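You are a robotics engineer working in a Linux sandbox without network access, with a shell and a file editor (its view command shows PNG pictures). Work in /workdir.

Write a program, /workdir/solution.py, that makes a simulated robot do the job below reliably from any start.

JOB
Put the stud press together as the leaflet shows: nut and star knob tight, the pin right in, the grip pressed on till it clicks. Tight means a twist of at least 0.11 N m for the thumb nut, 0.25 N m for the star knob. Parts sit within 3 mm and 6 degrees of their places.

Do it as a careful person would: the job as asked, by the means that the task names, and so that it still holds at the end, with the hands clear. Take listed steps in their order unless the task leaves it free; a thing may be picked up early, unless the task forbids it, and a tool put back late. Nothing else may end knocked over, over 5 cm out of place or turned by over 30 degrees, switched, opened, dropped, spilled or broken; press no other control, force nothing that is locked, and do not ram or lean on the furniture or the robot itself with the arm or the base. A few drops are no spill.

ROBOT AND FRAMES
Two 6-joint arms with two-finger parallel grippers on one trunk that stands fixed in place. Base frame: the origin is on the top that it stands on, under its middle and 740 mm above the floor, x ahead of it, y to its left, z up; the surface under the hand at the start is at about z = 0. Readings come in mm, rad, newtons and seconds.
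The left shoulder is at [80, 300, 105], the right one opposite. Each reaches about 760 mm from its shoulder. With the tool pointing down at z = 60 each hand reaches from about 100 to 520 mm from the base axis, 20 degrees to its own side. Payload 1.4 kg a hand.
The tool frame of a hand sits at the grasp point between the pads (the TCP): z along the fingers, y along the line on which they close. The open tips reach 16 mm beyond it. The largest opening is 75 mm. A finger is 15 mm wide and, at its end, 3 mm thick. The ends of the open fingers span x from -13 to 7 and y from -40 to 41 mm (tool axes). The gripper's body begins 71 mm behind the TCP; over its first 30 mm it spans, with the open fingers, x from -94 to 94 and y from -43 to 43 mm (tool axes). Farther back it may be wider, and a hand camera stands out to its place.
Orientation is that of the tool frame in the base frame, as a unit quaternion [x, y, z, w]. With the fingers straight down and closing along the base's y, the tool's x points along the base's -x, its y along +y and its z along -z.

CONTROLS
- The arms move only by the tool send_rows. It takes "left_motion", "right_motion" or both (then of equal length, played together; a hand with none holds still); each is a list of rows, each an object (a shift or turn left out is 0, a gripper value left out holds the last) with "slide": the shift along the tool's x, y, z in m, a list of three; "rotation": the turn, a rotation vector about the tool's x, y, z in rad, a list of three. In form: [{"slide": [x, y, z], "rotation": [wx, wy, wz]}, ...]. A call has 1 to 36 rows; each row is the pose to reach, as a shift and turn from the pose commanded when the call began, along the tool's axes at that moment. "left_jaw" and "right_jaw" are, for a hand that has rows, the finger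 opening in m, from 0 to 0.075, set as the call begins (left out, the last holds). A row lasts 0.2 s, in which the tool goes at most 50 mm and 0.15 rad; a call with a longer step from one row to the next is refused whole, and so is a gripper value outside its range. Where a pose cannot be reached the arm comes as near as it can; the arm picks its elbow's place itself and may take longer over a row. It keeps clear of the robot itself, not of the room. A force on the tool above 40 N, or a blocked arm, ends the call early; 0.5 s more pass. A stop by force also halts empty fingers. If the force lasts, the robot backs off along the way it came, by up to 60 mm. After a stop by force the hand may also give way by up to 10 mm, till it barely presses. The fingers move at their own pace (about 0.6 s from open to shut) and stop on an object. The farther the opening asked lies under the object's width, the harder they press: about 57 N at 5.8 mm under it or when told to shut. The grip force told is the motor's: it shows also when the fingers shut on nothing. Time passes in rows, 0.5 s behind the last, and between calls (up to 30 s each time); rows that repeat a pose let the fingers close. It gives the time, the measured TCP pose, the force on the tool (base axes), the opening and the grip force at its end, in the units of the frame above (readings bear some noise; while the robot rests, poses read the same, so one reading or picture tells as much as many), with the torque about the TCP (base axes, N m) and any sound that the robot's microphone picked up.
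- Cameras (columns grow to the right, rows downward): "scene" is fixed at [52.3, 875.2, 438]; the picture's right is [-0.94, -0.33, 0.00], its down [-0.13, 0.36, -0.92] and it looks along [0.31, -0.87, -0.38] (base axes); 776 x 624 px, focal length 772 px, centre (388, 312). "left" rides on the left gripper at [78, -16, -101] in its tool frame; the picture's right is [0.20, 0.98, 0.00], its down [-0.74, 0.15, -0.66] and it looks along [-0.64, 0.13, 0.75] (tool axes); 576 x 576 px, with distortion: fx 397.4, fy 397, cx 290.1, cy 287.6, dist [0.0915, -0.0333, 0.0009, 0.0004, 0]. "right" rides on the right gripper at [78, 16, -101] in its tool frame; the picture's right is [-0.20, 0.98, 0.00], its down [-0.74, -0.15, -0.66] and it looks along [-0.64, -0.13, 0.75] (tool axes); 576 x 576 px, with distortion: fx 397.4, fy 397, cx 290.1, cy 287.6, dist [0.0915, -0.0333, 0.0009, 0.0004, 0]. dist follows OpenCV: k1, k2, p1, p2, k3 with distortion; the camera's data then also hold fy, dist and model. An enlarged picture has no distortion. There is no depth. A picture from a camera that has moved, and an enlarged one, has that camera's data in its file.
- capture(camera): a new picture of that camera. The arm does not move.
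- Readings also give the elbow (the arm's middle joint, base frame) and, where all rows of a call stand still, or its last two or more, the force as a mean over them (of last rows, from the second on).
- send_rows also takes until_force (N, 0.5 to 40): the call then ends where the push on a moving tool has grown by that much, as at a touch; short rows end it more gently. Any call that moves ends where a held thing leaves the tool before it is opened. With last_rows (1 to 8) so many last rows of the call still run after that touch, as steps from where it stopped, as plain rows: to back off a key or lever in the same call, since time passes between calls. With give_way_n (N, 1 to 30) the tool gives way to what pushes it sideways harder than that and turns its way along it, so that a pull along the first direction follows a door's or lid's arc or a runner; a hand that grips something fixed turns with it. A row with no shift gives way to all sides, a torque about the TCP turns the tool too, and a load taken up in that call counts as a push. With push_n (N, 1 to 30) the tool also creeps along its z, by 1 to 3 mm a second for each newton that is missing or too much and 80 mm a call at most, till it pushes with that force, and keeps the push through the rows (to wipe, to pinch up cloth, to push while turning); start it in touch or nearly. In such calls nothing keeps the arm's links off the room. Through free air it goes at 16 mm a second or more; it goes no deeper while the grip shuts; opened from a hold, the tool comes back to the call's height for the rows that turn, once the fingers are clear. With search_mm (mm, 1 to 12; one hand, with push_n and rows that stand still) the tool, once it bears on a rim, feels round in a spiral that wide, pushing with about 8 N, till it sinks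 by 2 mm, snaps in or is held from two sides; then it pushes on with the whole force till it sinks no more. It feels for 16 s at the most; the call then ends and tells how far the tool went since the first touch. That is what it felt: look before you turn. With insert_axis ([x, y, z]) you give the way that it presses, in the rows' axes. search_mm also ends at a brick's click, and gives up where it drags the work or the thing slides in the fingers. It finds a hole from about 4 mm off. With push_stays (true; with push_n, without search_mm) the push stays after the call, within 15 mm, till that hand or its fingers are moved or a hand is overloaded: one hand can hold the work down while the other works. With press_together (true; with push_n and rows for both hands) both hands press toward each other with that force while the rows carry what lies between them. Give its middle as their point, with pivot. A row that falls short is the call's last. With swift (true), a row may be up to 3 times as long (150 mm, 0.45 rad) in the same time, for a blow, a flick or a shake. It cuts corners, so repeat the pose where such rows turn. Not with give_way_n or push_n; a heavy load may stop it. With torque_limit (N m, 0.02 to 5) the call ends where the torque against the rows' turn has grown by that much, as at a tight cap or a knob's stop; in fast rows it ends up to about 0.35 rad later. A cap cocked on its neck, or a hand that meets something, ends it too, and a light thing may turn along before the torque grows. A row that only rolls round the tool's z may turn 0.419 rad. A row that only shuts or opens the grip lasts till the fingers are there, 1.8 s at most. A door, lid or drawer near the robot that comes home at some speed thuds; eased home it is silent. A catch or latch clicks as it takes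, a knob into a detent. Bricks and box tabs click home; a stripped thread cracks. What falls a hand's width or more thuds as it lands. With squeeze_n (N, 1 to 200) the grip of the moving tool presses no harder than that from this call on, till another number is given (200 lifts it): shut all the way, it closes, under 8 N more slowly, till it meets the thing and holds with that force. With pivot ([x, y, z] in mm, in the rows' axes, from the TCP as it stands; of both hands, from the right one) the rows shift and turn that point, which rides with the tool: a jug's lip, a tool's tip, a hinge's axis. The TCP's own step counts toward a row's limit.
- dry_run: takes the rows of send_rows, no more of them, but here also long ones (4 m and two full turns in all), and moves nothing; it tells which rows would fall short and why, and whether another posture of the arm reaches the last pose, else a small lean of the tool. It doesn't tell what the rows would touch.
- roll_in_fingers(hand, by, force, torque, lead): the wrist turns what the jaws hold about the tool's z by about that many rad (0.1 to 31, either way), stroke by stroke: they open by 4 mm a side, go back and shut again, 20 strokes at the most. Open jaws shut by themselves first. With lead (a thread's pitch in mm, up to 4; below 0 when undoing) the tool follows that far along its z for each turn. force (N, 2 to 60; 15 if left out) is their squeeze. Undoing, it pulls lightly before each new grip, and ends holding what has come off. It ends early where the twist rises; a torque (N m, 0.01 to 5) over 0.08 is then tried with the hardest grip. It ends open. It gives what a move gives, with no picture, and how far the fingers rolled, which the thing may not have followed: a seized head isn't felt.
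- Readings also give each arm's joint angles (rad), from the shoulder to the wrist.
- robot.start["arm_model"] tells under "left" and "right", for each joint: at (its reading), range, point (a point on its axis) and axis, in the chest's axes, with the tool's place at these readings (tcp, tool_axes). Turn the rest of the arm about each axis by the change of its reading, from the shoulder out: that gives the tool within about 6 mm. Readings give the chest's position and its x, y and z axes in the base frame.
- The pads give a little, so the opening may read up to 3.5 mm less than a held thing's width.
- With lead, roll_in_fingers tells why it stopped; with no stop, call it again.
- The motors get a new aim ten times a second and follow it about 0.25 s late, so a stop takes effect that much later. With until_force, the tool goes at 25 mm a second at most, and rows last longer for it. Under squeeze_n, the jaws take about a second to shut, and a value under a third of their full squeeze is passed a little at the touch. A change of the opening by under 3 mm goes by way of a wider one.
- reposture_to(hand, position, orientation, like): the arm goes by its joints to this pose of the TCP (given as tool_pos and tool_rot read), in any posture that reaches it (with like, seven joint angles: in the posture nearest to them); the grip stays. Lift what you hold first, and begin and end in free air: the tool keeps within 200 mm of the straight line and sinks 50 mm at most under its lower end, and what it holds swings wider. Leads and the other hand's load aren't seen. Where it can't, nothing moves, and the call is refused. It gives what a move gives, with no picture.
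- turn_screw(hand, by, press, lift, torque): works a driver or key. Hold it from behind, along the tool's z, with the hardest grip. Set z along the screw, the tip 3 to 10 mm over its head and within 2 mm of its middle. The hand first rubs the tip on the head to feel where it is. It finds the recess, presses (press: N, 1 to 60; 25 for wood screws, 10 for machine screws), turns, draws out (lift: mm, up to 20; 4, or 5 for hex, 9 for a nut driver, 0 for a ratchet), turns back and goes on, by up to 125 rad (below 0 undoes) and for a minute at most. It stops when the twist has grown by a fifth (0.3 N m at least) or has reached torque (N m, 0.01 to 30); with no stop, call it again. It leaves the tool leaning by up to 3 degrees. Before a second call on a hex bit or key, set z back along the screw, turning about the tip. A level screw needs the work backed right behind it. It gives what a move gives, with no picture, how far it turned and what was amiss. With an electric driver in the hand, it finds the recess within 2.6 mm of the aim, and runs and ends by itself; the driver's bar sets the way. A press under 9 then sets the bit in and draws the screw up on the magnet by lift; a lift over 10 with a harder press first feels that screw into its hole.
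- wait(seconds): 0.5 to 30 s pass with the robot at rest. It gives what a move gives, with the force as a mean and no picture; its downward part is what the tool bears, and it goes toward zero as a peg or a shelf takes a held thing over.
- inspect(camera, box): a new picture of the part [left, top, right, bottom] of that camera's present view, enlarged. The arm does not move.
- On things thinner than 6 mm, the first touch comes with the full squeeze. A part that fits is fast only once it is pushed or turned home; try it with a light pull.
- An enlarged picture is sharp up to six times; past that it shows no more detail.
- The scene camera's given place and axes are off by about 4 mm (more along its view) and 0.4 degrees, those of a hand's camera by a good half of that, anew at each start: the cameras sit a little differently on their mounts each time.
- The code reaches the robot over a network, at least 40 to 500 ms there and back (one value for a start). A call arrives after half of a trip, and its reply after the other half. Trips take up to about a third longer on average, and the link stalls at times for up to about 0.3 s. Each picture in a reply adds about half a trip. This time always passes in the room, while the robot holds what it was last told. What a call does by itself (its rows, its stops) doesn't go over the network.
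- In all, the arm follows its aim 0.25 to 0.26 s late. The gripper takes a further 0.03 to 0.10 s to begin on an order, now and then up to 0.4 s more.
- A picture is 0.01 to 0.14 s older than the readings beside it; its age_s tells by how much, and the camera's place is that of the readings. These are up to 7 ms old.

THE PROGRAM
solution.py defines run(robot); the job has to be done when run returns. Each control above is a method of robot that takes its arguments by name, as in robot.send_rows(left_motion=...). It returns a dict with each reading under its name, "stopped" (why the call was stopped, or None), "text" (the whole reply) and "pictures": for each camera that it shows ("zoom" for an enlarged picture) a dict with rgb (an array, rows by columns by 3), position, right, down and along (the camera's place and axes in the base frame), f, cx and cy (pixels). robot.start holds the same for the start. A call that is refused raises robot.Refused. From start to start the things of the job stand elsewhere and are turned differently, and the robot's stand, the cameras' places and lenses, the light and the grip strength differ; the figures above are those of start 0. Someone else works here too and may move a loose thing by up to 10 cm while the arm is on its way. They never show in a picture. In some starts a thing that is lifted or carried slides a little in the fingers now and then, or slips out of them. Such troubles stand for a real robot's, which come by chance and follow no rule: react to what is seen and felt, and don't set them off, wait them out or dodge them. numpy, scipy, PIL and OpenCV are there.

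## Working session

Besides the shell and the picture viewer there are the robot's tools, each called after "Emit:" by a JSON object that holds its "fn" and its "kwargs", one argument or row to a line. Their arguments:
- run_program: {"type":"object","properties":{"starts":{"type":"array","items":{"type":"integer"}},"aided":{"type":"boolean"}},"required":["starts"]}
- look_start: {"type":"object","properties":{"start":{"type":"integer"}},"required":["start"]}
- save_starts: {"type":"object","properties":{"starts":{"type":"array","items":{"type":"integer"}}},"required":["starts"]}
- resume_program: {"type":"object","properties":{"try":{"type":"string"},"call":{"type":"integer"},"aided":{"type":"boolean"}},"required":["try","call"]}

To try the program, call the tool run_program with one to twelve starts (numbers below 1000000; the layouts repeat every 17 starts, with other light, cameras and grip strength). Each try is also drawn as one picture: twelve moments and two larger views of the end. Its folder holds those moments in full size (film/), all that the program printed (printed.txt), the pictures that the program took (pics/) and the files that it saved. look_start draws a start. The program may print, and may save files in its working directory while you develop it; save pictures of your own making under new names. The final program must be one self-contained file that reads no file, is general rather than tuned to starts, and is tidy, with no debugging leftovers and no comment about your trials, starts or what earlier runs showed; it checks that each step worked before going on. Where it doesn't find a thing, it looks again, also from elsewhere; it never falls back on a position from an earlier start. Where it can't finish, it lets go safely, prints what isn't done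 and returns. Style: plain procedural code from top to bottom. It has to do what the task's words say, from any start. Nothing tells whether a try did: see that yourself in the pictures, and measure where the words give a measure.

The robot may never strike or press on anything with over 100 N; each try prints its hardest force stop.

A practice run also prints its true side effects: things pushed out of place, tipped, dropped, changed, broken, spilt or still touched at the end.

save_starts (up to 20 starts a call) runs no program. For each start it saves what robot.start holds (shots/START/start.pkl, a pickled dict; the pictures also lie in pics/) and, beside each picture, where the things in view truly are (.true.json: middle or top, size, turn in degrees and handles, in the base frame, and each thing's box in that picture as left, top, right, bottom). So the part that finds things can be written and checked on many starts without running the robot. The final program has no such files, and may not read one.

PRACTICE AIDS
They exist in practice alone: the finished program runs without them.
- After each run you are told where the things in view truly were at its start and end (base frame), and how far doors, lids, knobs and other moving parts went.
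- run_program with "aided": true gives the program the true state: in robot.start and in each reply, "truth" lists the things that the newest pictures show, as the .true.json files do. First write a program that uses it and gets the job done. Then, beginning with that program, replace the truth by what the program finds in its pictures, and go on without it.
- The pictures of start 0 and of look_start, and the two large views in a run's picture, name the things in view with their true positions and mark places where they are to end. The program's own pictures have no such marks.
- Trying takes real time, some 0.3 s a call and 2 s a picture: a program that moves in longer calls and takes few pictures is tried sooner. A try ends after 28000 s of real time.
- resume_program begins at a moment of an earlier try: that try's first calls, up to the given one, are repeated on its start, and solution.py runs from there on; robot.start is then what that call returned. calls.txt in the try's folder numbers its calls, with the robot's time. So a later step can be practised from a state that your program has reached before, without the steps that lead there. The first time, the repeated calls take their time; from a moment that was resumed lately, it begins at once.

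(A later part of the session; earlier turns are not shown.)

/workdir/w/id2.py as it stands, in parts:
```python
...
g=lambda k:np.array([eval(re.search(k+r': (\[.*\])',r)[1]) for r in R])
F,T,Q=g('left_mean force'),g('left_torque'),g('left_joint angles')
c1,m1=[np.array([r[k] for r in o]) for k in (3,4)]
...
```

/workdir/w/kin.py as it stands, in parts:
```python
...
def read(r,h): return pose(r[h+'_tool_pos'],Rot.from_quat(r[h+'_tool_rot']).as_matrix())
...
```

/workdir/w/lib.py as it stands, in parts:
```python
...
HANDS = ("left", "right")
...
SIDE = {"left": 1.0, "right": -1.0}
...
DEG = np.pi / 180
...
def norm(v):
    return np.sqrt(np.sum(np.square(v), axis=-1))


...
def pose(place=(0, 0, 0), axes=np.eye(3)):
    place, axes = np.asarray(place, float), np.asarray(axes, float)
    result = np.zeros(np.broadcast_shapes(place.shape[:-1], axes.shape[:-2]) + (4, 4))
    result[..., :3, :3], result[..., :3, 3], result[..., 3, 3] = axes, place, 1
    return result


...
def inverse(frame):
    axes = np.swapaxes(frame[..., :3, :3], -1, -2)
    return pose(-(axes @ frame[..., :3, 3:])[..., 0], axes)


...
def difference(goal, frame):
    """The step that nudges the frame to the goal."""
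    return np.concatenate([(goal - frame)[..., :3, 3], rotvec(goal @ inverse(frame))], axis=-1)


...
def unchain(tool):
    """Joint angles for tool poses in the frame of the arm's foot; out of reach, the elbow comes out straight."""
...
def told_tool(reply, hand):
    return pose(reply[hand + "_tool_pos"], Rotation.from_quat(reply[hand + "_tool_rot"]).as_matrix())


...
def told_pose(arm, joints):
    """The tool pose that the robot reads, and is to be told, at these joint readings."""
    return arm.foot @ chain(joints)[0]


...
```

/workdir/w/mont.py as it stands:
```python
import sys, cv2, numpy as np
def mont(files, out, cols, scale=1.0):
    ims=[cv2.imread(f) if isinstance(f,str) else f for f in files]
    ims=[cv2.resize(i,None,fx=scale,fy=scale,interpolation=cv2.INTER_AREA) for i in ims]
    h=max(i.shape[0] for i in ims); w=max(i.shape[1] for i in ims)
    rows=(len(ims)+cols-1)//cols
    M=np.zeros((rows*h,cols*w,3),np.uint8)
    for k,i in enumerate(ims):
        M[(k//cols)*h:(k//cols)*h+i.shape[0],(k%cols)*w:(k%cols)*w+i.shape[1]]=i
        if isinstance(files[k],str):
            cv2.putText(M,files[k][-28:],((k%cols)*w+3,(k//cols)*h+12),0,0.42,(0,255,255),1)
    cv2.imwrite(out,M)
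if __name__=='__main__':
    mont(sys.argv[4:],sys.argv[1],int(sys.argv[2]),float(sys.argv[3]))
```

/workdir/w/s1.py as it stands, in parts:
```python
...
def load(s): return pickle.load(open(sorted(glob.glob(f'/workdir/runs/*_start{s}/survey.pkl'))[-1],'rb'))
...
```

```bash
cd /workdir; X='settle\|anchor' W=140 w/L 013_start0 'turn 16' 'xxxx' | head -120
```

```text
[201] turn 16 1.95 twist -0.01 [-2.12 0.92 -0.11] 36.30 27.40 [-0.03 0.4 -0.53 0.23 0.07 0.67]
[213] turn 17 1.55 twist 0.05 [-0.07 0.3 0.3] 37.10 28.00 [-0.02 0.6 -0.75 0.92 0.34 1.39]
[219] seated knob match 0.67 [1.5 0.72 0.36] [0.19 0.69 1.5 -0.1 0.42 90.52]
[227] turn 18 1.09 twist 0.16 [0.69 0.05 0.16] 36.90 22.60 [-0.13 0.2 -0.47 0.62 0.08 1.66]
[234] STOP left stopped in row 4 (left hand): the torque grew by the amount asked; the commanded pose is now the measured one [-1.3 -1.8 0.6
[234] turn 19 0.69 twist 0.05 [-1.3 -1.8 0.6] 35.90 23.90 [0. 0. 0. 0. 0. 0.]
[246] STOP left stopped in row 3 (left hand): the torque grew by the amount asked; the commanded pose is now the measured one [-0.9 -1. -0.1
[246] turn 20 0.29 twist 0.01 [-0.9 -1. -0.1] 35.50 28.30 [0. 0. 0. 0. 0. 0.]
[256] seated knob match 0.65 [1.19 1.02 0.35] [0.14 1.01 1.19 0.38 0.18 111.57]
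[264] seated knob match 0.66 [1.23 0.82 0.42] [0.23 0.79 1.23 -0.08 0.53 111.51]
[283] again head 0.72 [-0.65 0.86 1.67 -0.29 -0.06 0.19]
[284] SNAP before spring call 569 t 1636.50 cpu 10.94
[294] close spring 2 match 0.87 [-0.5 0.17 -24.85 -132.66 121.66 0.01] [324.47 312.92 0.59]
[295] plan spring 2.77 pick_up left 0
[302] hover spring left match 0.81 359.64 [0.04 0.06 -0. -0. 0. 0.02]
[308] shut 17.20 of 18.40 56.80 [-1.01 -0.85 -0.53 -0.04 0.23 0.24]
[314] grasp spring 1 match 0.83 [-3.15 -0.13 1.8 -0. -1.27 -0.] gap 17.20
[314] plan spring 0.97 None left 0
[315] SNAP held spring call 584 t 1674.20 cpu 13.94
[351] grasp spring 2 match 0.84 [1.77 -0.53 -2.26 -0.1 0.99 -0.07] gap 17.20
[353] SNAP hover spring call 593 t 1703.30 cpu 17.57
[357] line [-0.2 -0.73 -0.43 -0.4 -0.05 -0.08]
[364] grasp spring 2 match 0.71 [-0.06 -0.48 -1. -0.13 0.58 -0.08] gap 17.20
[364] line [-0.32 0.85 -1.28 0.08 0.57 0.03]
[369] line [0.17 -0.85 1.21 -0.19 -0.44 0.04]
[376] grasp spring 2 match 0.71 [-0.45 0.39 0.12 -0.17 -0.2 -0.09] gap 17.20
[376] line [-0.46 1.36 0.34 0.56 -0.47 -0.02]
[381] line [1.16 -0.68 -0.14 -0.25 0.02 -0.01]
[389] grasp spring 2 match 0.72 [0.09 0.06 0. -0.18 -0.02 -0.11] gap 17.20
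[389] line [-1.26 -0.12 0.72 -0.05 0.37 0.01]
[393] line [0.68 0.48 -1.26 -0.07 0.05 0.1]
[400] grasp spring 2 match 0.69 [-0.02 -0.12 -0.04 0.08 0.04 0.05] gap 17.20
[400] line [-0.49 -0.56 0.69 0.11 0.01 -0.08]
[404] feed 0.00 -0.62 [-0.69 0.09 -0.63 -0.04 0.28 0.1] [0. -0. 0.] [0.59 -0.67 0.76]
[412] seated spring match 0.73 [-0.48 1.19 0.64] [0.74 -0.94 -0.47 -0.51 0.41 3.52]
[414] SNAP before ram call 616 t 1751.20 cpu 23.45
[431] close ram 2 match 0.73 [-0.4 -0.45 0.29 0.01 -0. -2.67] [418.16 308.77 4.43]
[432] plan ram 2.86 pick_up right 0
[449] hover ram right match 0.72 254.60 [2.62 1.96 -0.01 -0. -0. -0.19]
[456] shut 21.80 of 22.80 57.00 [-0.1 -0.52 -0.37 0.17 -0.09 0.04]
[468] grasp ram 1 match 0.75 [-0.44 -0.01 -0.09 -0.01 -0.21 0.03] gap 21.80
[468] plan ram 1.38 None right 0
[469] SNAP held ram call 638 t 1815.80 cpu 29.42
[496] grasp ram 2 match 0.80 [1.31 0.48 -2.15 -0.04 0.4 0.15] gap 21.80
[497] SNAP hover ram call 648 t 1840.10 cpu 31.93
[500] line [-2.35 1.65 -0.68 0.21 -0.25 -0.13]
[506] grasp ram 2 match 0.82 [-0.13 -0.01 0.13 -0.01 0.05 0.01] gap 21.80
[506] line [-0.43 0.23 2.13 -0. 0.04 0.14]
[509] line [0.36 0.62 -0.59 0.06 -0.21 0.11]
[515] grasp ram 2 match 0.81 [0.05 0.06 0.03 -0. -0.05 0.03] gap 21.80
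[515] line [-0.94 -0.21 -0.39 -0.07 0.32 -0.21]
[518] line [-0.06 -0.42 -1.39 0.04 0.12 0.17]
[522] grasp ram 2 match 0.82 [-0.15 0.02 0.17 -0. 0.01 0.03] gap 21.80
[522] line [0.43 0.14 1.27 0.15 -0.01 -0.14]
[525] line [-0.05 0.34 -1.59 -0.36 -0.05 0.11]
[529] grasp ram 2 match 0.83 [0.23 0. -0.26 0.01 0.01 -0.02] gap 21.80
[530] line [-0.34 0.44 1.35 0.32 0.01 -0.01]
[532] feed 0.00 97.10 [-0.44 1.44 97.1 0.39 -0.13 0.08] [0. 0. -0.] [1.35 0.37 -0.83]
[534] feed 0 91.30 [-0.47 1.38 91.29 0.28 -0.01 0.15] [0. 0. -0.] [1.66 0.75 0.05]
[536] feed 0 84.79 [-0.59 1.13 84.79 0.27 -0.01 0.12] [0. 0. -0.] [0.71 0.06 -0.82]
[537] feed 0 79.09 [-0.39 1.14 79.08 0.27 -0.01 0.09] [0. 0. -0.] [1.29 0.68 -0.14]
[539] feed 0 74.29 [0.21 1.08 74.28 0.26 -0.14 0.04] [0. 0. -0.] [1.34 0.81 -0.1]
[540] feed 0 72.94 [1.17 2.21 72.93 0.68 -0.64 0.18] [0. 0. -0.] [0.94 -0.07 1.33]
[543] feed 3 60.95 [0.14 -1.76 60.96 -0.64 0.11 -0.08] [0. 0. -0.] [0.13 1.53 -1.75]
[546] feed 0 55.08 [0.21 -0.51 55.08 0.17 -0.37 -0.24] [0. 0. -0.] [1.03 0.37 -0.07]
[547] feed 0 50.10 [0.12 -0.22 50.1 0.31 -0.47 -0.13] [0. 0. -0.] [0.76 0.32 -0.41]
[549] feed 0 46.30 [0.44 -0.29 46.3 0.37 -0.54 -0.27] [0. 0. -0.] [0.84 -0.11 0.11]
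[550] feed 0 43.11 [0.48 -0.23 43.11 0.48 -0.65 -0.29] [0. 0. -0.] [0.23 -0.02 -0.23]
[552] feed 0 41.10 [0.72 -0.4 41.1 0.41 -0.72 -0.35] [0. 0. -0.] [-0.22 -0.12 -0.53]
[553] feed 0 39.42 [0.57 -0.29 39.42 0.53 -0.83 -0.35] [0. 0. -0.] [0.5 -0.14 0.28]
[555] feed 3 29.26 [0.34 -2.57 29.27 -0.83 -0.11 -0.82] [0. 0. -0.] [0.2 0.84 -1.25]
[558] feed 0 25.45 [0.2 0.28 25.45 0.21 -0.58 -0.44] [0. 0. -0.] [0.02 -0.99 -0.05]
[560] feed 0 20.95 [0.25 0.21 20.94 0.1 -0.47 -0.41] [0. 0. -0.] [-0.02 -0.21 -0.4]
[562] feed 0 18.14 [0.61 -0.19 18.14 0.09 -0.6 -0.56] [0. 0. -0.] [0.33 -0.27 0.39]
[563] feed 0 14.64 [0.78 -0.27 14.64 0.08 -0.6 -0.63] [0. 0. -0.] [0. -0.16 -0.32]
[565] feed 0 11.35 [0.46 -0.42 11.36 0.09 -0.6 -0.57] [0. 0. -0.] [0.06 -0.29 -0.22]
[566] feed 0 7.79 [0.35 0.08 7.79 0.22 -0.68 -0.37] [0. 0. -0.] [0.97 -0.18 0.27]
[567] feed 0 5.39 [0.41 0.25 5.39 0.33 -0.7 -0.46] [0. 0. -0.] [0.75 -0.38 -0.26]
[569] feed 0 3.79 [0.93 -0.01 3.79 0.32 -0.83 -0.59] [0. 0. -0.] [0.73 0.04 0.3]
[571] feed 3 0.56 [0.61 -0.34 0.56 0.31 -0.64 -0.89] [0. 0. -0.] [0.85 0.79 1.04]
[578] seated ram match 0.70 [-0.29 0.54 1.33] [0.54 -0.01 -0.29 0.35 -1.4 -20.07]
[579] SNAP before lever call 693 t 1927.80 cpu 34.11
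[592] close pin 2 match 0.80 [-0.33 -0.09 -0.32 0.02 -0. -4.25] [454.32 98.28 -0.34]
[598] reserve [inf, 3.1, 3.6, 3.9, 4.1, 4.9, 4.3, 5.7, 4.7]
[627] close lever 2 match 0.63 [-0.95 0.13 1.95 -0.02 -0.02 -0.08] [226.2 -112.49 17.66]
[627] plan lever 6.73 pick_up left 0
[636] hover lever left match 0.69 293.05 [-0.16 1.79 -0.02 0.01 0. 0.11]
[639] shut 17.40 of 17.19 56.60 [0.26 -0.52 0.11 -0.16 -0.03 0.1]
[645] grasp lever 1 match 0.75 [-0.32 -0.26 2.87 -0.03 0.21 -0.03] gap 17.40
[645] plan lever 4.46 hand_over left 0
[650] grasp lever 1 match 0.78 [0.11 -0.25 -0.23 -0.03 0.02 -0.03] gap 17.40
[665] hover lever right match 0.75 360.22 [0.39 -0.61 -0.25 0.48 -0.58 -0.]
[670] shut 7.50 of 8.00 56.90 [0.08 0.5 0.63 -0.18 0.29 0.06]
[677] grasp lever 2 match 0.69 [-0.22 -0.2 0.87 0.21 0.01 0.19] gap 7.50
[677] plan lever -0.83 None right 0
[679] SNAP held lever call 738 t 2055.60 cpu 58.61
[680] plan pin 3.00 pick_up left 0
[695] hover pin left match 0.83 130.92 [-0.21 0.36 -0. -0. -0. 0.]
[702] shut 13.40 of 15 57.30 [0.57 -0.62 0.74 0.11 0.33 0.12]
[707] grasp pin 1 match 0.74 [-1.78 -0.39 2.83 0.06 -0.76 -0.01] gap 13.40
[707] plan pin -0.19 None left 0
[708] SNAP held both call 752 t 2088.80 cpu 60.72
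[708] plan lever 0.57 None right 0
[727] grasp lever 2 match 0.62 [6.46 -0. 5.23 0.04 3.17 -0.03] gap 7.40
[728] SNAP hover lever call 760 t 2109.60 cpu 61.71
[731] line [-0.97 -0.96 2.31 0.09 -0.51 -0.25]
[736] grasp lever 2 match 0.72 [1.81 0.75 1.66 -0.11 0.62 -0.03] gap 7.40
[736] line [0.77 0.74 2.2 0.65 0.29 -0.01]
[740] line [-0.25 -0.04 -2.54 -0.45 -0.09 0.13]
[745] grasp lever 2 match 0.72 [0.1 0.01 0.02 -0.17 0.05 0.21] gap 7.40
[745] line [-0.02 0.04 1.01 -0.07 -0.29 -0.16]
[749] line [0.13 -0.41 -0.75 -0.01 -0.14 0.02]
[754] grasp lever 2 match 0.72 [0.01 0.14 -0.02 -0.07 -0.02 0.15] gap 7.40
[754] line [-0.45 0.58 1.65 0.17 0. 0.15]
[757] line [0.34 -0.76 -1.71 -0.27 0.24 -0.12]
[762] grasp lever 2 match 0.71 [-0.09 0.09 0.35 -0.07 0.01 0.23] gap 7.40
[762] line [0.25 -0.03 1.54 0.01 -0.29 -0.01]
[765] feed 0.00 22.80 [1.11 0.6 22.8 0.17 -0.59 -0.06] [0. 0. -0.] [2.09 0.4 0.37]
[768] feed 3.00 21.58 [0.73 -0.25 21.58 -0.18 -0.63 -0.14] [0. 0. -0.] [0.87 -0.4 1.11]
[770] feed 6.00 16.60 [0.65 -2.6 16.62 -0.99 -0.39 -0.28] [0. 0. -0.] [0.5 -0.16 3.6]
```

```bash
cd /workdir && X='settle\|anchor' W=140 w/L 013_start0 '\[770\]' 'xxxx' | head -70; ls runs/013_start0/*lever*.jpg | tr '\n' ' '
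```

```text
[770] feed 6.00 16.60 [0.65 -2.6 16.62 -0.99 -0.39 -0.28] [0. 0. -0.] [0.5 -0.16 3.6]
[773] feed 3.00 18.34 [-0.63 -1.13 18.35 -0.21 -0.66 -0.04] [0. 0. -0.] [0.72 -0.63 3.37]
[775] feed 6.00 14.13 [0.18 -3.06 14.15 -0.88 -0.37 -0.49] [0. 0. -0.] [-0.68 -0.54 3.25]
[778] feed 3.00 15.66 [-0.95 -1.88 15.67 -0.39 -0.41 -0.24] [0. 0. -0.] [1.14 -0.77 2.71]
[780] feed 6.00 11.63 [-0.35 -3.39 11.65 -0.88 -0.36 -0.47] [0. 0. -0.] [-0.17 -0.73 3.64]
[783] feed 3.00 13.01 [-1.34 -2.21 13.02 -0.5 -0.29 -0.22] [0. 0. -0.] [0.26 -1.28 3.28]
[785] feed 6.00 8.74 [-0.62 -3.8 8.76 -1.02 -0.14 -0.45] [0. 0. -0.] [-1. -0.97 3.15]
[787] feed 3.00 10.01 [-1.09 -2.92 10.03 -0.5 -0.22 -0.34] [0. 0. -0.] [1.06 -1.7 4.03]
[790] feed 6.00 4.41 [-0.33 -5.11 4.43 -1.25 -0.07 -0.66] [0. 0. -0.] [0.6 -1.23 4.17]
[793] feed 3.00 5.51 [-0.91 -4.04 5.53 -0.7 -0.33 -0.52] [0. 0. -0.] [0.9 -2.06 3.75]
[795] feed 6.00 -0.49 [-0.09 -6.18 -0.46 -1.37 -0.25 -0.85] [0. 0. -0.] [0.6 -0.92 3.97]
[800] line [-0.57 0.1 -0.75 0.12 0.3 0.08]
[807] grasp lever 2 match 0.42 [10.9 2.18 10.59 0.24 4.81 0.15] gap 7.40
[807] line [2.19 -1.52 14.3 4.83 0.11 0.36]
[807] TROUBLE something is in the right hand's way
[814] SNAP before lever call 796 t 2187.30 cpu 65.25
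[814] plan lever 0.80 None right 0
[815] SNAP held lever call 797 t 2188.90 cpu 65.43
[816] plan pin 0.51 None left 0
[817] SNAP held both call 798 t 2191.30 cpu 66.42
[818] plan lever 0.80 None right 0
[833] grasp lever 2 match 0.22 [2.78 -2.46 2.88 0.53 2.06 0.13] gap 7.40
[835] SNAP hover lever call 806 t 2209.20 cpu 68.78
[838] line [-1.41 1.59 -0.65 -0.33 -0.08 0.08]
[844] grasp lever 2 match 0.51 [-31.87 -3.08 -13.07 -0.1 -16.72 0.08] gap 7.40
[844] line [-3.31 -6.27 -33.07 -16.79 -0.12 -0.1]
[844] TROUBLE something is in the right hand's way
[848] TROUBLE there is no place to put the pin down
[849] TROUBLE there is no place to put the pin down
[850] TROUBLE there is no place to put the pin down
[852] TROUBLE there is no place to put the pin down
[853] TROUBLE there is no place to put the pin down
[854] TROUBLE there is no place to put the pin down
runs/013_start0/029_close_lever.jpg runs/013_start0/030_hover_lever.jpg runs/013_start0/031_grasp_lever.jpg runs/013_start0/032_grasp_lever.jpg runs/013_start0/033_hover_lever.jpg runs/013_start0/034_grasp_lever.jpg runs/013_start0/037_grasp_lever.jpg runs/013_start0/038_grasp_lever.jpg runs/013_start0/039_grasp_lever.jpg runs/013_start0/040_grasp_lever.jpg runs/013_start0/041_grasp_lever.jpg runs/013_start0/042_grasp_lever.jpg runs/013_start0/043_grasp_lever.jpg runs/013_start0/044_grasp_lever.jpg 
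```

```bash
cd /workdir && python3 w/mont.py /tmp/m.png 1 0.85 runs/013_start0/037_grasp_lever.jpg runs/013_start0/041_grasp_lever.jpg runs/013_start0/042_grasp_lever.jpg
```

```text
(no output)
```

View /tmp/m.png

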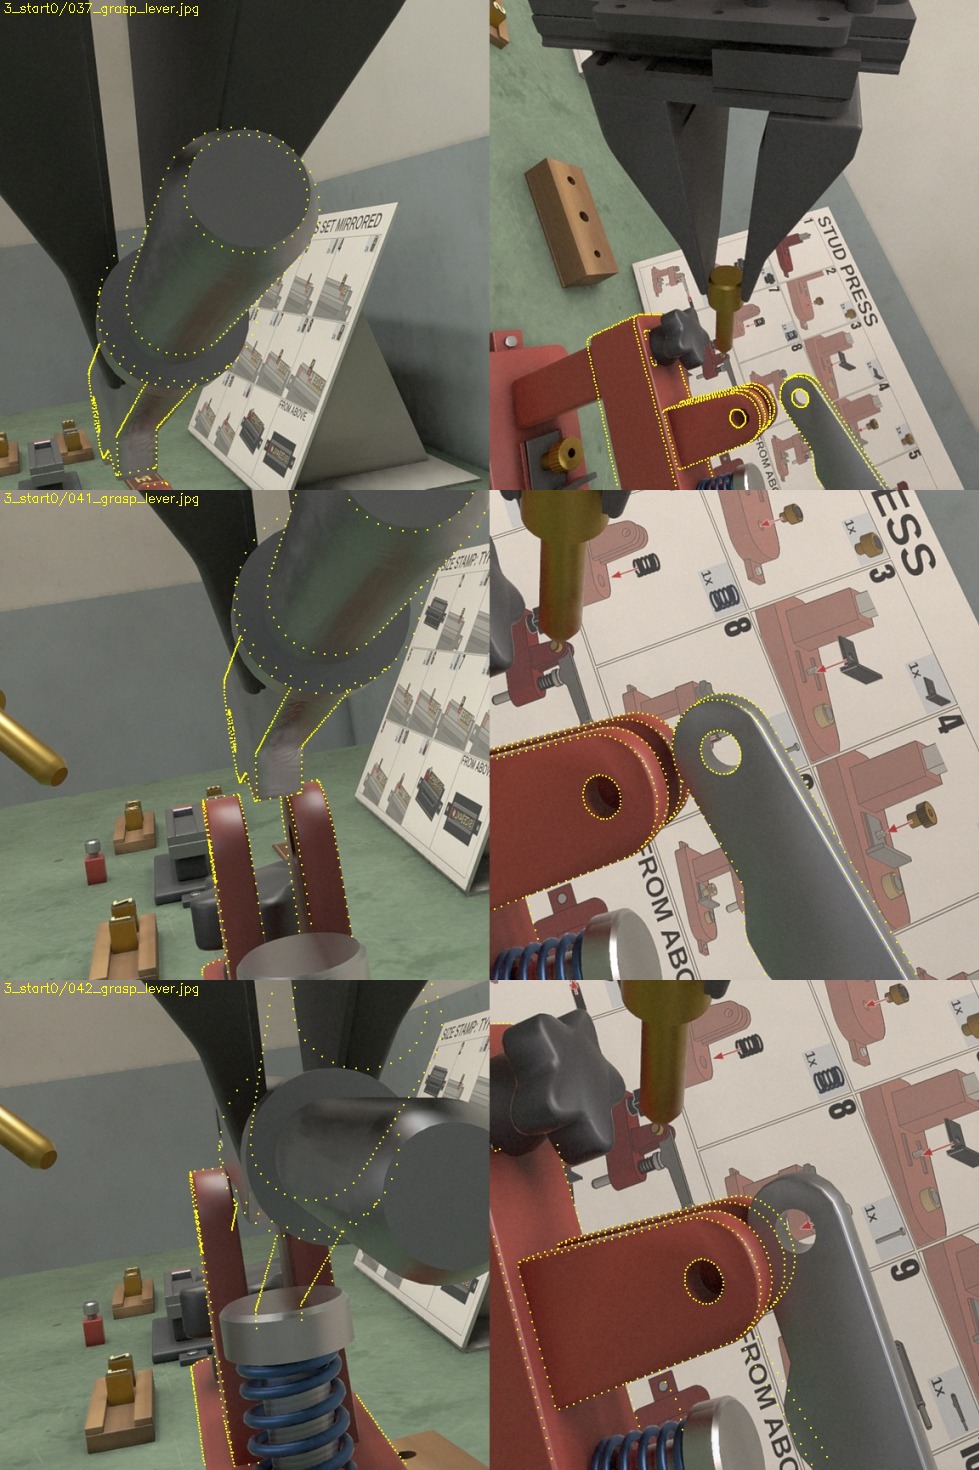

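```bash
cd /workdir && grep -n "^# 6[45][0-9] \|^# 66[0-9] " runs/013_start0/replies.txt | cut -c1-100 | head -24; grep -A8 "^# 651 " runs/013_start0/replies.txt | cut -c1-200; python3 - <<'EOF'
import numpy as np,re
np.set_printoptions(precision=2,suppress=True,linewidth=200)
R=np.loadtxt('runs/013_start0/rec.txt')
calls=[int(m.group(1)) for m in re.finditer(r'^# (\d+) send_rows',open('runs/013_start0/replies.txt').read(),re.M)]
print(len(R),len(calls))
for c,r in zip(calls,R):
    if 649<=c<=665 or 761<=c<=778 or 594<=c<=610: print(c,np.degrees(r[2:8]),np.degrees(r[2:8]-r[8:14]))
EOF
```

```text
3147:# 640 send_rows {'right_motion': 19} 
3170:# 641 send_rows {'right_motion': 10} 
3193:# 642 send_rows {'right_motion': 3} 
3216:# 643 send_rows {'right_motion': 3} 
3239:# 644 send_rows {'right_motion': 3} 
3262:# 645 send_rows {'left_motion': 19} 
3285:# 646 inspect {'camera': 'right', 'box': [0, 0, 557, 557]} 
3287:# 647 inspect {'camera': 'left', 'box': [0, 0, 314, 314]} 
3289:# 648 wait {'seconds': 0.5} 
3311:# 649 send_rows {'right_motion': 11} 
3334:# 650 send_rows {'right_motion': 13} 
3357:# 651 inspect {'camera': 'right', 'box': [0, 0, 576, 576]} 
3359:# 652 inspect {'camera': 'left', 'box': [152, 49, 345, 243]} 
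3361:# 653 send_rows {'right_motion': 13} 
3384:# 654 send_rows {'right_motion': 13} 
3407:# 655 inspect {'camera': 'right', 'box': [0, 0, 576, 576]} 
3409:# 656 inspect {'camera': 'left', 'box': [146, 51, 340, 244]} 
3411:# 657 send_rows {'right_motion': 13} 
3434:# 658 send_rows {'right_motion': 13} 
3457:# 659 inspect {'camera': 'right', 'box': [0, 0, 576, 576]} 
3459:# 660 inspect {'camera': 'left', 'box': [150, 50, 344, 244]} 
3461:# 661 send_rows {'right_motion': 13} 
3484:# 662 send_rows {'right_motion': 13} 
3507:# 663 inspect {'camera': 'right', 'box': [0, 0, 576, 576]} 
# 651 inspect {'camera': 'right', 'box': [0, 0, 576, 576]} 
1.04 times; it has an f, cx and cy of its own
# 652 inspect {'camera': 'left', 'box': [152, 49, 345, 243]} 
3.01 times; it has an f, cx and cy of its own
# 653 send_rows {'right_motion': 13} 
t: 1851.5
left_tool_pos: [238.2, 107.6, 213.4]
left_tool_rot: [-0.387, 0.708, -0.542, 0.236]
left_ft_force: [-0.3, 0.6, 0.9]
249 249
594 [-60.76   8.36  80.01  80.1  -28.56 108.46] [-0.31 -0.14  0.62 -0.45 -0.1   0.15]
595 [-60.78   8.15  80.34  79.64 -28.42 108.48] [-0.35 -0.3   0.92 -0.65 -0.24  0.09]
598 [-60.27   8.59  79.75  80.22 -27.43 108.88] [-0.28 -0.13  0.53 -0.36 -0.    0.07]
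599 [-60.43   8.5   79.77  80.03 -27.72 108.7 ] [-0.45 -0.21  0.79 -0.57 -0.52  0.09]
602 [-60.71   8.47  80.01  80.26 -28.61 108.56] [-0.32 -0.14  0.74 -0.53 -0.46  0.13]
603 [-60.54   8.52  79.96  79.99 -28.46 108.72] [-0.3  -0.18  0.38 -0.33 -0.09  0.11]
606 [-60.62   8.7   79.44  80.72 -28.24 108.59] [-0.21 -0.14  0.68 -0.33 -0.09  0.07]
607 [-60.48   8.68  79.69  80.43 -28.17 108.64] [-0.29  0.12  0.12  0.03 -0.22  0.11]
610 [-60.58   8.74  80.49  79.6  -28.14 108.6 ] [-0.37 -0.09  0.68 -0.42 -0.39  0.15]
649 [ 33.83  -0.26  82.12  26.84 -55.1  -13.43] [-0.25 -0.69 -0.53 -1.24 -0.4   0.23]
650 [ 34.25  -0.85  83.13  25.78 -54.62 -13.  ] [-0.18 -0.46 -1.28 -0.37 -0.44 -0.07]
653 [ 34.24  -0.82  82.71  26.17 -54.76 -13.02] [-0.21 -0.53 -1.   -0.9  -0.56  0.01]
654 [ 34.3   -0.81  82.89  25.9  -54.76 -13.14] [-0.15 -0.63 -0.72 -0.98 -0.3   0.27]
657 [ 34.36  -0.86  82.91  25.99 -54.56 -12.88] [-0.32 -0.55 -0.66 -1.07 -0.73  0.28]
658 [ 34.23  -0.81  83.14  25.84 -54.86 -12.94] [-0.35 -0.6  -0.7  -1.13 -0.65  0.32]
661 [ 34.15  -0.9   83.14  25.67 -54.85 -12.77] [-0.15 -0.35 -0.98 -0.72 -0.45  0.08]
662 [ 34.34  -0.68  82.93  26.1  -54.66 -13.14] [-0.26 -0.58 -0.65 -1.12 -0.61  0.2 ]
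665 [ 34.32  -0.97  85.03  23.84 -54.78 -12.76] [-0.22 -0.33 -1.02 -0.57 -0.44  0.13]
761 [ 33.36   6.63  64.26  68.24 -44.08 -36.41] [ 0.19 -0.99 -0.17 -1.53 -0.7   0.17]
762 [ 33.48   5.9   64.76  67.89 -43.74 -36.17] [ 0.14 -0.47 -0.63 -1.14 -0.94  0.02]
765 [ 32.89   5.65  65.11  67.07 -44.93 -35.82] [ 0.09 -0.67 -0.28 -1.57 -1.04  0.06]
766 [ 33.06   5.8   65.09  67.25 -44.59 -36.06] [ 0.14 -0.69 -0.46 -1.4  -0.79  0.17]
769 [ 33.27   5.35  65.45  66.79 -44.14 -35.91] [ 0.18 -1.05  0.09 -1.93 -0.71  0.13]
770 [ 33.24   5.21  65.76  66.59 -44.1  -36.02] [ 0.16 -0.95 -0.15 -1.71 -0.88  0.07]
773 [ 33.27   5.25  65.51  66.68 -44.21 -36.15] [ 0.13 -0.79 -0.31 -1.48 -0.78  0.09]
774 [ 33.22   5.4   65.44  66.92 -44.11 -36.16] [ 0.22 -0.78 -0.55 -1.37 -0.57  0.1 ]
777 [ 33.24   4.67  67.84  64.99 -43.93 -36.41] [ 0.11 -0.74 -0.13 -1.36 -0.88  0.05]
778 [ 33.25   5.64  68.49  68.18 -41.62 -36.42] [0.03 0.29 0.47 1.62 1.09 0.1 ]
```

```bash
cd /workdir && cat > w/rd.py <<'EOF'
import re,numpy as np,ast
def replies(run):
    t=open(f'/workdir/runs/{run}/replies.txt').read(); out=[]
    for b in re.split(r'^# ',t,flags=re.M)[1:]:
        h,*ls=b.splitlines(); n,name,a=h.split(' ',2); d={'n':int(n),'name':name,'args':a}
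        for l in ls:
            if ': ' in l:
                k,v=l.split(': ',1)
                try: d[k]=np.array(ast.literal_eval(v))
                except Exception: d[k]=v
        out.append(d)
    return out
EOF
cd w && python3 - <<'EOF'
from rd import *
from lib import *
R=[r for r in replies('013_start0') if 't' in r]
D=[];J=[]
for a,b in zip(R,R[1:]):
    for h in HANDS:
        if h+'_motion' in a['args'] and h+'_motion' not in b['args']:
            d=difference(told_tool(b,h),told_tool(a,h))/[1,1,1,DEG,DEG,DEG]; j=(b[h+'_joint angles']-a[h+'_joint angles'])/DEG; D.append(d); J.append(j)
D=np.array(D);J=np.array(J); print(np.c_[D,J][:22]); print(D.mean(0),D.std(0),J.std(0))
# tool reading vs joint angle reading
for h in HANDS:
    foot=pose([60,300*SIDE[h],0])
    E=np.array([unchain(inverse(foot)@told_tool(r,h)) for r in R]); Q=np.array([r[h+'_joint angles'] for r in R])
    print(h,np.c_[E,Q][[5,100,150,200]])
EOF
```

```text
[[ 0.   -0.1   0.    0.    0.    0.    0.    0.    0.    0.    0.    0.    0.  ]
 [ 0.    0.    0.    0.    0.    0.    0.11  0.    0.    0.   -0.11  0.    0.  ]
 [ 0.    0.   -0.1  -0.08  0.02  0.17  0.    0.    0.    0.    0.    0.    0.  ]
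 [ 0.   -0.2   0.4   0.    0.    0.    0.    0.    0.    0.    0.    0.    0.  ]
 [ 0.    0.   -0.1   0.    0.    0.    0.    0.    0.    0.    0.    0.    0.  ]
 [ 0.    0.    0.    0.    0.    0.    0.    0.    0.    0.    0.    0.    0.  ]
 [ 0.    0.    0.    0.    0.    0.    0.    0.    0.    0.    0.    0.    0.  ]
 [-0.1  -0.1  -0.1   0.03  0.   -0.11  0.11  0.    0.    0.    0.    0.    0.  ]
 [ 0.    0.    0.    0.    0.    0.    0.    0.    0.    0.    0.    0.    0.  ]
 [-0.1  -0.1   0.1  -0.22 -0.03 -0.06  0.    0.    0.    0.    0.    0.    0.  ]
 [ 0.   -0.1   0.    0.04  0.   -0.11  0.    0.    0.    0.    0.    0.    0.  ]
 [ 0.    0.   -0.2  -0.    0.11 -0.    0.    0.    0.    0.11  0.    0.    0.  ]
 [ 0.    0.    0.2   0.    0.    0.    0.    0.    0.    0.    0.    0.    0.  ]
 [ 0.2   0.    0.1   0.    0.    0.    0.    0.    0.    0.    0.    0.    0.  ]
 [ 0.    0.   -0.1   0.    0.    0.    0.   -0.11  0.    0.11  0.    0.    0.  ]
 [ 0.   -0.1   0.    0.    0.    0.    0.    0.    0.    0.    0.    0.    0.  ]
 [ 0.    0.    0.1   0.   -0.11 -0.    0.    0.    0.    0.    0.    0.    0.  ]
 [ 0.    0.   -0.1   0.    0.    0.    0.    0.    0.    0.    0.    0.    0.  ]
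 [ 0.    0.   -0.1   0.    0.    0.    0.    0.    0.    0.   -0.11  0.11  0.  ]
 [ 0.2   0.3   0.2  -0.    0.08  0.14 -0.06  0.    0.   -0.11  0.    0.    0.  ]
 [ 0.   -0.3  -0.7  -0.01 -0.01 -0.16  0.    0.    0.    0.11 -0.11  0.    0.  ]
 [ 0.    0.    0.1  -0.09 -0.13 -0.01  0.    0.    0.    0.    0.    0.    0.  ]]
[-0.01 -0.01 -0.   -0.02 -0.01  0.  ] [0.08 0.11 0.17 0.04 0.05 0.07] [0.03 0.03 0.   0.04 0.03 0.02 0.02]
left [[-0.6  -0.08  1.41  1.3  -0.29 -0.52  0.6  -0.08  0.    1.65  1.06  1.86  0.52]
 [-1.06  0.14  1.33  1.45 -0.51  1.89  1.06  0.14  0.    1.57  1.22  2.08 -1.89]
 [-0.65 -1.11  2.44  0.55  0.01 -1.66  0.65 -1.11  0.    2.68  0.3   1.56  1.66]
 [-0.69 -0.36  1.44  1.13  0.52  0.16  0.69 -0.35  0.    1.68  0.89  1.04 -0.16]]
right [[ 0.47  0.02  1.65  0.37 -1.15 -1.85  0.47  0.02  0.    1.88  0.14  0.42 -1.86]
 [ 0.31  0.01  1.36  1.23 -1.03 -1.79  0.31  0.01  0.    1.61  0.99  0.54 -1.79]
 [ 0.6  -0.01  1.52  0.41 -0.95 -0.23  0.6  -0.01  0.    1.76  0.17  0.62 -0.23]
 [ 0.76 -0.69  2.02  0.48 -0.7  -1.55  0.76 -0.69  0.    2.26  0.24  0.87 -1.55]]
```

```bash
cd /workdir/w && cat off.py; python3 - <<'EOF'
from rd import *
from off import *
for run in ('013_start0','011_start0'):
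  R=[r for r in replies(run) if 't' in r]
  cell=pickle.load(open(sorted(glob.glob(f'/workdir/runs/{run}/snap_*.pkl'))[0],'rb'))[1]
  V=[v for f in sorted(glob.glob(f'/workdir/runs/{run}/0*.pkl')) for v in pickle.load(open(f,'rb'))[3]]
  for h in HANDS:
    arm=cell.arms[h]; s=-SIDE[h]
    T=np.array([told_tool(r,h) for r in R]); E=unchain(inverse(arm.foot)@T); Q=np.array([r[h+'_joint angles'] for r in R])
    Q=np.c_[s*Q[:,0],Q[:,1],Q[:,3],Q[:,4],(Q[:,5]-np.pi/2)*s,s*Q[:,6]]
    keep=np.r_[True,norm(np.diff(E,axis=0))>1e-3]
    off=np.median((E-Q)[keep],axis=0); Q=Q+off
    print(run,h,keep.sum(),'off',off*1000,'std deg',(E-Q)[keep].std(0)/DEG,'cart',(difference(T,told_pose(arm,Q))/[1,1,1,DEG,DEG,DEG])[keep].std(0))
    rows=[]
    for v in V:
        if v.camera==h:
            k=norm((E-v.joints)[:,1:]).argmin(); C=E[k]+(v.joints-E[k])/0.7; C[0]=E[k,0]; q=Q[k].copy(); q[0]=C[0]
            rows.append(np.r_[difference(told_pose(arm,C),T[k]),difference(told_pose(arm,C),told_pose(arm,q))]/([1,1,1,DEG,DEG,DEG]*2))
    rows=np.unique(np.array(rows).round(2),axis=0); print('  cam-tool, cam-joint: mean',rows.mean(0),'\n   std',rows.std(0),len(rows))
EOF
```

```text
from s1 import *
import os
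def shapes():
    f='/workdir/w/SH.pkl'
    if os.path.getmtime(f)<max(os.path.getmtime(x) for x in glob.glob('/workdir/src/0[56]*')): pickle.dump({**hand_shapes(),**press_shapes()},open(f,'wb'))
    return pickle.load(open(f,'rb'))
SH=shapes()
def pic(run,n):
    name,before,place,vs=pickle.load(open(glob.glob(f'/workdir/runs/{run}*/{n:03d}.pkl')[0],'rb'))
    for v in vs: v.rgb=cv2.imdecode(v.rgb,1); v.screens=[(SH[a],b) for a,b in v.screens]
    return name,before,place,[(v,v.screens) for v in vs]
013_start0 left 170 off [  -0.13   -0.03 -240.42  240.31   -0.3     0.02] std deg [0.06 0.06 0.08 0.08 0.07 0.07] cart [0.22 0.24 0.26 0.06 0.06 0.06]
  cam-tool, cam-joint: mean [ 0.24 -0.45  0.21 -0.07 -0.05 -0.07  0.21 -0.43  0.24 -0.09 -0.04 -0.06] 
   std [0.46 0.47 0.39 0.07 0.08 0.08 0.47 0.44 0.39 0.08 0.08 0.06] 45
013_start0 right 139 off [   0.44   -0.17 -240.01  240.25    0.34    0.38] std deg [0.06 0.06 0.09 0.12 0.08 0.09] cart [0.29 0.2  0.32 0.05 0.07 0.08]
  cam-tool, cam-joint: mean [ 0.35 -0.24 -0.72 -0.13 -0.1  -0.06  0.34 -0.21 -0.62 -0.13 -0.14 -0.04] 
   std [0.24 0.2  0.51 0.05 0.07 0.13 0.26 0.14 0.66 0.05 0.09 0.1 ] 34
011_start0 left 428 off [  -0.19   -0.1  -240.35  240.3    -0.17   -0.1 ] std deg [0.06 0.06 0.08 0.08 0.07 0.07] cart [0.22 0.24 0.27 0.06 0.07 0.07]
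  cam-tool, cam-joint: mean [ 0.32 -0.06  0.25 -0.04 -0.06 -0.01  0.29 -0.09  0.23 -0.03 -0.06 -0.03] 
   std [0.62 0.37 0.24 0.05 0.07 0.25 0.53 0.28 0.31 0.06 0.09 0.16] 65
011_start0 right 87 off [   0.16   -0.06 -240.56  240.6     0.33    0.06] std deg [0.08 0.07 0.08 0.09 0.1  0.09] cart [0.24 0.17 0.26 0.05 0.08 0.07]
  cam-tool, cam-joint: mean [ 0.36 -0.08 -0.53 -0.09 -0.08 -0.04  0.27 -0.18 -0.54 -0.09 -0.13 -0.03] 
   std [0.43 0.21 0.38 0.08 0.08 0.08 0.47 0.24 0.39 0.06 0.08 0.07] 41
```

```bash
cd /workdir/w && python3 - <<'EOF'
from rd import *
from off import *
for run in ('013_start0',):
  R=replies(run)
  cell=pickle.load(open(sorted(glob.glob(f'/workdir/runs/{run}/snap_*.pkl'))[0],'rb'))[1]
  V=[(f[-7:-4],p[0],v) for f in sorted(glob.glob(f'/workdir/runs/{run}/0*.pkl')) for p in [pickle.load(open(f,'rb'))] for v in p[3]]
  I=[]
  for r in R:
    if 't' in r: last=r
    elif r['name']=='inspect': I.append((r,last))
  print(len(I),len(V))
  for h in HANDS:
   for (r,last),(f,n,v) in list(zip(I,V))[16:]:
    assert v.camera in r['args']
    if v.camera!=h: continue
    arm=cell.arms[h]; T=told_tool(last,h); E=unchain(inverse(arm.foot)@T); C=E+(v.joints-E)/.7
    print(h[0],r['n'],f,n,difference(told_pose(arm,C),T)/[1,1,1,DEG,DEG,DEG],(C-E)/DEG,(E/DEG).astype(int))
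EOF
```

```text
80 80
l 564 009 head [ 1.35 -0.3   0.95 -0.1  -0.09  0.09] [ 0.34  0.21 -0.22 -0.15  0.16  0.21] [-46 -34  84  93  -6  96]
l 566 009 head [ 0.28 -0.19 -0.26 -0.06 -0.01  0.03] [ 0.06 -0.04  0.13 -0.17  0.03  0.02] [ -69  -23   75   91  -37 -110]
l 568 009 head [ 0.54 -0.28  0.77  0.01 -0.15 -0.09] [-0.03  0.08 -0.16 -0.04 -0.01  0.08] [-17 -23  75  88  14  64]
l 571 010 spring [-0.47  0.86  0.09 -0.09  0.03  0.26] [ 0.24 -0.08  0.    0.11  0.08 -0.06] [-18 -17 113  69 -36 -39]
l 573 010 spring [ 1.3  -0.65  0.81 -0.03 -0.15 -0.07] [-0.15  0.1  -0.24 -0.03  0.04 -0.09] [13 -3 99 70 18 94]
l 576 011 spring [-0.14 -1.02  0.72 -0.09  0.07 -0.1 ] [-0.15 -0.07 -0.03  0.19  0.05 -0.04] [ 29  20  93  81  24 -50]
l 583 012 spring [-0.57 -0.1   0.4  -0.16 -0.04  0.04] [ 0.1  -0.09  0.11  0.07  0.14  0.11] [ 26  18  96  79  24 -53]
l 591 013 spring [ 1.86 -0.23  0.63 -0.11 -0.11  0.1 ] [ 0.24  0.17 -0.28 -0.12 -0.    0.17] [-60   8  76  83 -29 108]
l 596 014 spring [ 1.84 -0.23  0.38 -0.18 -0.2   0.14] [ 0.21  0.1  -0.1  -0.3  -0.07  0.1 ] [-60   8  79  80 -28 108]
l 600 015 spring [ 2.04 -0.22  0.76 -0.16 -0.26  0.05] [ 0.23  0.06 -0.11 -0.33 -0.11  0.23] [-59   8  78  80 -27 108]
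l 604 016 spring [ 1.84 -0.35  0.63 -0.18 -0.18  0.12] [ 0.21  0.13 -0.21 -0.21 -0.05  0.11] [-60   8  79  80 -28 108]
l 608 017 spring [ 2.13  0.1   0.82 -0.13 -0.12  0.16] [ 0.3   0.14 -0.28 -0.1  -0.01  0.17] [-60   8  79  80 -27 108]
l 614 018 spring [ 1.69 -0.21  0.79 -0.25 -0.12  0.09] [ 0.24  0.04 -0.17 -0.23  0.03  0.17] [-62   9  72  89 -28 105]
l 620 019 ram [-0.01 -0.5   0.44 -0.05 -0.05 -0.08] [-0.07 -0.   -0.09  0.03  0.03 -0.01] [-24  -1  75  82 -24 -15]
l 622 019 ram [ 1.27 -0.91  0.8  -0.08 -0.15 -0.1 ] [-0.14  0.16 -0.33  0.02  0.11 -0.08] [ 19  13  56  95  27 107]
l 647 022 ram [ 0.7  -0.33 -0.11 -0.17  0.05  0.03] [ 0.12  0.17  0.11 -0.35  0.13 -0.14] [-37 -63 139  31   0 -94]
l 652 023 ram [ 0.59 -0.33 -0.15 -0.09 -0.07 -0.03] [ 0.11  0.13  0.14 -0.38  0.14  0.01] [-37 -63 139  31   0 -94]
l 656 024 ram [ 0.2  -0.78 -0.09 -0.08 -0.05 -0.13] [-0.06  0.17  0.1  -0.36  0.07 -0.01] [-37 -63 139  31   0 -94]
l 660 025 ram [ 0.01 -0.98 -0.09 -0.09 -0.05 -0.19] [-0.12  0.17  0.11 -0.37  0.08 -0.01] [-37 -63 139  31   0 -94]
l 664 026 ram [-0.17 -1.14 -0.09 -0.09 -0.05 -0.25] [-0.17  0.17  0.11 -0.37  0.08 -0.01] [-37 -63 139  31   0 -94]
l 692 027 ram [-0.12 -1.17 -0.06 -0.12 -0.07 -0.25] [-0.15  0.17  0.14 -0.43  0.11 -0.02] [-37 -63 139  31   0 -94]
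l 697 028 pin [-0.22 -0.92 -0.21 -0.02 -0.07 -0.15] [-0.12 -0.02  0.1  -0.14  0.03  0.02] [-8 12 86 48 24 -6]
l 700 028 pin [ 0.53  0.99 -0.25 -0.11 -0.02  0.15] [ 0.16 -0.19  0.37 -0.27  0.07 -0.01] [-40  35  37  91 -30 -76]
l 711 030 lever [ 2.27  0.61  0.06 -0.04 -0.09  0.15] [ 0.28  0.03 -0.02 -0.05  0.05  0.14] [-65  18  93  19  11  11]
l 719 031 lever [-0.11 -0.28  0.06  0.01 -0.06 -0.08] [-0.03  0.04 -0.08  0.04 -0.    0.08] [-66  23  86  22  11  10]
l 721 032 lever [ 0.13 -0.4  -0.14 -0.06 -0.05 -0.13] [ 0.01  0.04  0.06 -0.12  0.12  0.08] [-39 -20  82  64  29   9]
l 729 033 lever [-0.33 -0.55  0.07 -0.01 -0.09 -0.21] [-0.11  0.04 -0.02 -0.03  0.05  0.12] [-39 -20  82  64  30   9]
l 737 034 lever [ 0.1  -0.22  0.13 -0.07 -0.13 -0.13] [ 0.01 -0.02  0.05 -0.11  0.09  0.12] [-34 -21  78  72  34  13]
l 744 035 pin [ 1.3  -0.33  0.49 -0.06 -0.13 -0.04] [ 0.03  0.23 -0.48  0.13  0.01  0.08] [-24  38  47  87  14  74]
l 751 036 pin [ 1.35  0.27  0.18 -0.04 -0.17  0.08] [ 0.09  0.11 -0.22 -0.06 -0.03  0.02] [-25  39  46  87  15  72]
l 759 037 lever [ 0.66  0.04 -0.4  -0.13  0.    0.07] [ 0.19  0.02  0.17 -0.25  0.16 -0.05] [-30 -50 116  51  -4 -72]
l 764 038 lever [ 0.67  0.02 -0.4  -0.14  0.    0.06] [ 0.19  0.02  0.17 -0.26  0.17 -0.05] [-30 -50 116  51  -4 -72]
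l 768 039 lever [ 0.67  0.01 -0.49 -0.14 -0.    0.06] [ 0.2   0.01  0.2  -0.28  0.18 -0.04] [-30 -50 116  51  -4 -72]
l 772 040 lever [ 0.58 -0.01 -0.39 -0.15 -0.01  0.05] [ 0.17 -0.    0.18 -0.26  0.16 -0.05] [-30 -50 116  51  -4 -72]
l 776 041 lever [ 0.68 -0.01 -0.38 -0.15 -0.01  0.05] [ 0.2   0.01  0.18 -0.28  0.19 -0.04] [-30 -50 116  51  -4 -72]
l 793 042 lever [ 0.7   0.05 -0.46 -0.17 -0.02  0.04] [ 0.25 -0.02  0.23 -0.32  0.25 -0.02] [-30 -50 116  51  -4 -72]
l 805 043 lever [ 0.87  0.79  0.01 -0.03 -0.09  0.23] [ 0.19 -0.07  0.1  -0.12 -0.07  0.02] [-56 -24  85  65 -22 -19]
l 810 044 lever [ 0.86  0.76  0.15 -0.03 -0.    0.21] [ 0.24 -0.   -0.02 -0.01  0.04  0.01] [-56 -24  85  65 -22 -19]
r 592 013 spring [ 1.21 -1.   -0.81 -0.13 -0.09 -0.24] [-0.14  0.02  0.11 -0.19  0.18  0.01] [  17    0   78   70  -59 -102]
r 597 014 spring [ 1.17 -0.91 -0.7  -0.13 -0.09 -0.22] [-0.13  0.03  0.08 -0.17  0.17  0.  ] [  17    0   78   70  -59 -102]
r 601 015 spring [ 0.95 -0.76 -0.78 -0.26 -0.08 -0.1 ] [-0.07  0.15 -0.13  0.18  0.25 -0.23] [  17    0   78   70  -59 -102]
r 605 016 spring [ 1.19 -1.05 -0.77 -0.17 -0.12 -0.14] [-0.16  0.1  -0.02  0.04  0.16 -0.21] [  17    0   78   70  -59 -102]
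r 609 017 spring [ 1.17 -0.96 -0.76 -0.16 -0.12 -0.13] [-0.14  0.11 -0.02  0.03  0.16 -0.21] [  17    0   78   70  -59 -102]
r 615 018 spring [ 0.97 -0.96 -0.73 -0.15 -0.11 -0.13] [-0.14  0.06  0.02  0.01  0.15 -0.18] [  17    0   78   70  -59 -102]
r 628 020 ram [ 1.44 -0.81 -0.89 -0.19 -0.11 -0.09] [-0.13  0.07  0.01 -0.01 -0.01 -0.19] [63 44 60 -4 14 12]
r 637 021 ram [-0.79  0.36 -0.86 -0.12 -0.12  0.07] [ 0.09 -0.02  0.21 -0.18  0.06 -0.16] [61 53 34 12 13 11]
r 646 022 ram [-0.82  0.49 -1.16 -0.13 -0.13  0.14] [ 0.15 -0.04  0.17  0.04  0.08 -0.27] [ 34   0  79  31 -54 -13]
r 651 023 ram [ 0.79 -0.61 -1.3  -0.15 -0.1  -0.15] [-0.08 -0.    0.15  0.06  0.13 -0.25] [ 34   0  84  26 -54 -12]
r 655 024 ram [ 1.14 -0.71 -1.27 -0.15 -0.13 -0.21] [-0.11  0.01  0.13  0.05  0.17 -0.26] [ 34   0  83  26 -54 -13]
r 659 025 ram [ 0.87 -1.13 -1.16 -0.12 -0.17 -0.09] [-0.17 -0.05  0.18  0.08 -0.   -0.36] [ 34   0  83  26 -54 -13]
r 663 026 ram [ 1.19 -0.94 -1.16 -0.15 -0.13 -0.13] [-0.17  0.04  0.07  0.14  0.03 -0.33] [ 34   0  83  27 -54 -13]
r 691 027 ram [-1.03  0.43 -1.11 -0.07 -0.13  0.13] [ 0.16 -0.04  0.24 -0.11  0.07 -0.19] [ 30  -3 109   5 -57 -16]
r 703 029 lever [-0.04 -0.04 -0.01  0.06 -0.15 -0.11] [ 0.18 -0.15  0.11 -0.1   0.2   0.22] [ 40 -40  93  94   1  79]
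r 705 029 lever [ 0.19  0.28 -0.24 -0.23 -0.14  0.08] [ 0.48 -0.03  0.11 -0.16  0.45  0.19] [  22  -41   90   96  -13 -110]
r 728 033 lever [ 1.71 -0.79 -0.78 -0.17 -0.1  -0.38] [-0.21  0.05  0.03  0.09  0.22 -0.19] [ 43 -39 115  27 -40 -88]
r 736 034 lever [-0.2  -0.05 -0.82 -0.18 -0.17 -0.07] [ 0.14 -0.05  0.09  0.12  0.26 -0.23] [ 50 -33 116  20 -33 -86]
r 758 037 lever [ 0.93 -1.01 -0.87 -0.07 -0.08 -0.22] [-0.15 -0.14  0.35 -0.24  0.12 -0.01] [ 34  10  56  76 -39 -36]
r 763 038 lever [ 1.09 -1.28 -0.81 -0.15 -0.04 -0.09] [-0.21  0.07 -0.    0.16  0.04 -0.26] [ 33   6  65  69 -42 -36]
r 767 039 lever [ 1.15 -1.21 -0.99 -0.11 -0.06 -0.16] [-0.2  -0.01  0.17 -0.04  0.07 -0.16] [ 32   6  65  68 -43 -36]
r 771 040 lever [ 1.02 -1.19 -1.15 -0.16 -0.13 -0.15] [-0.16 -0.05  0.24 -0.08  0.16 -0.19] [ 33   6  65  68 -43 -36]
r 775 041 lever [ 1.04 -1.   -0.91 -0.15 -0.14 -0.1 ] [-0.14  0.    0.12 -0.01  0.13 -0.22] [ 32   6  65  68 -43 -36]
r 792 042 lever [ 0.71 -0.92 -0.67 -0.15 -0.17 -0.14] [-0.09 -0.08  0.17 -0.07  0.2  -0.13] [ 33   4  73  61 -43 -36]
r 804 043 lever [ 0.21  0.04 -0.9  -0.12 -0.05  0.14] [ 0.01  0.13 -0.04  0.14  0.01 -0.28] [ 30   4  65  67 -48 -36]
r 809 044 lever [ 0.97 -1.08 -1.03 -0.18 -0.09 -0.13] [-0.15  0.03  0.08  0.08  0.14 -0.23] [ 30   3  69  63 -48 -36]
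```

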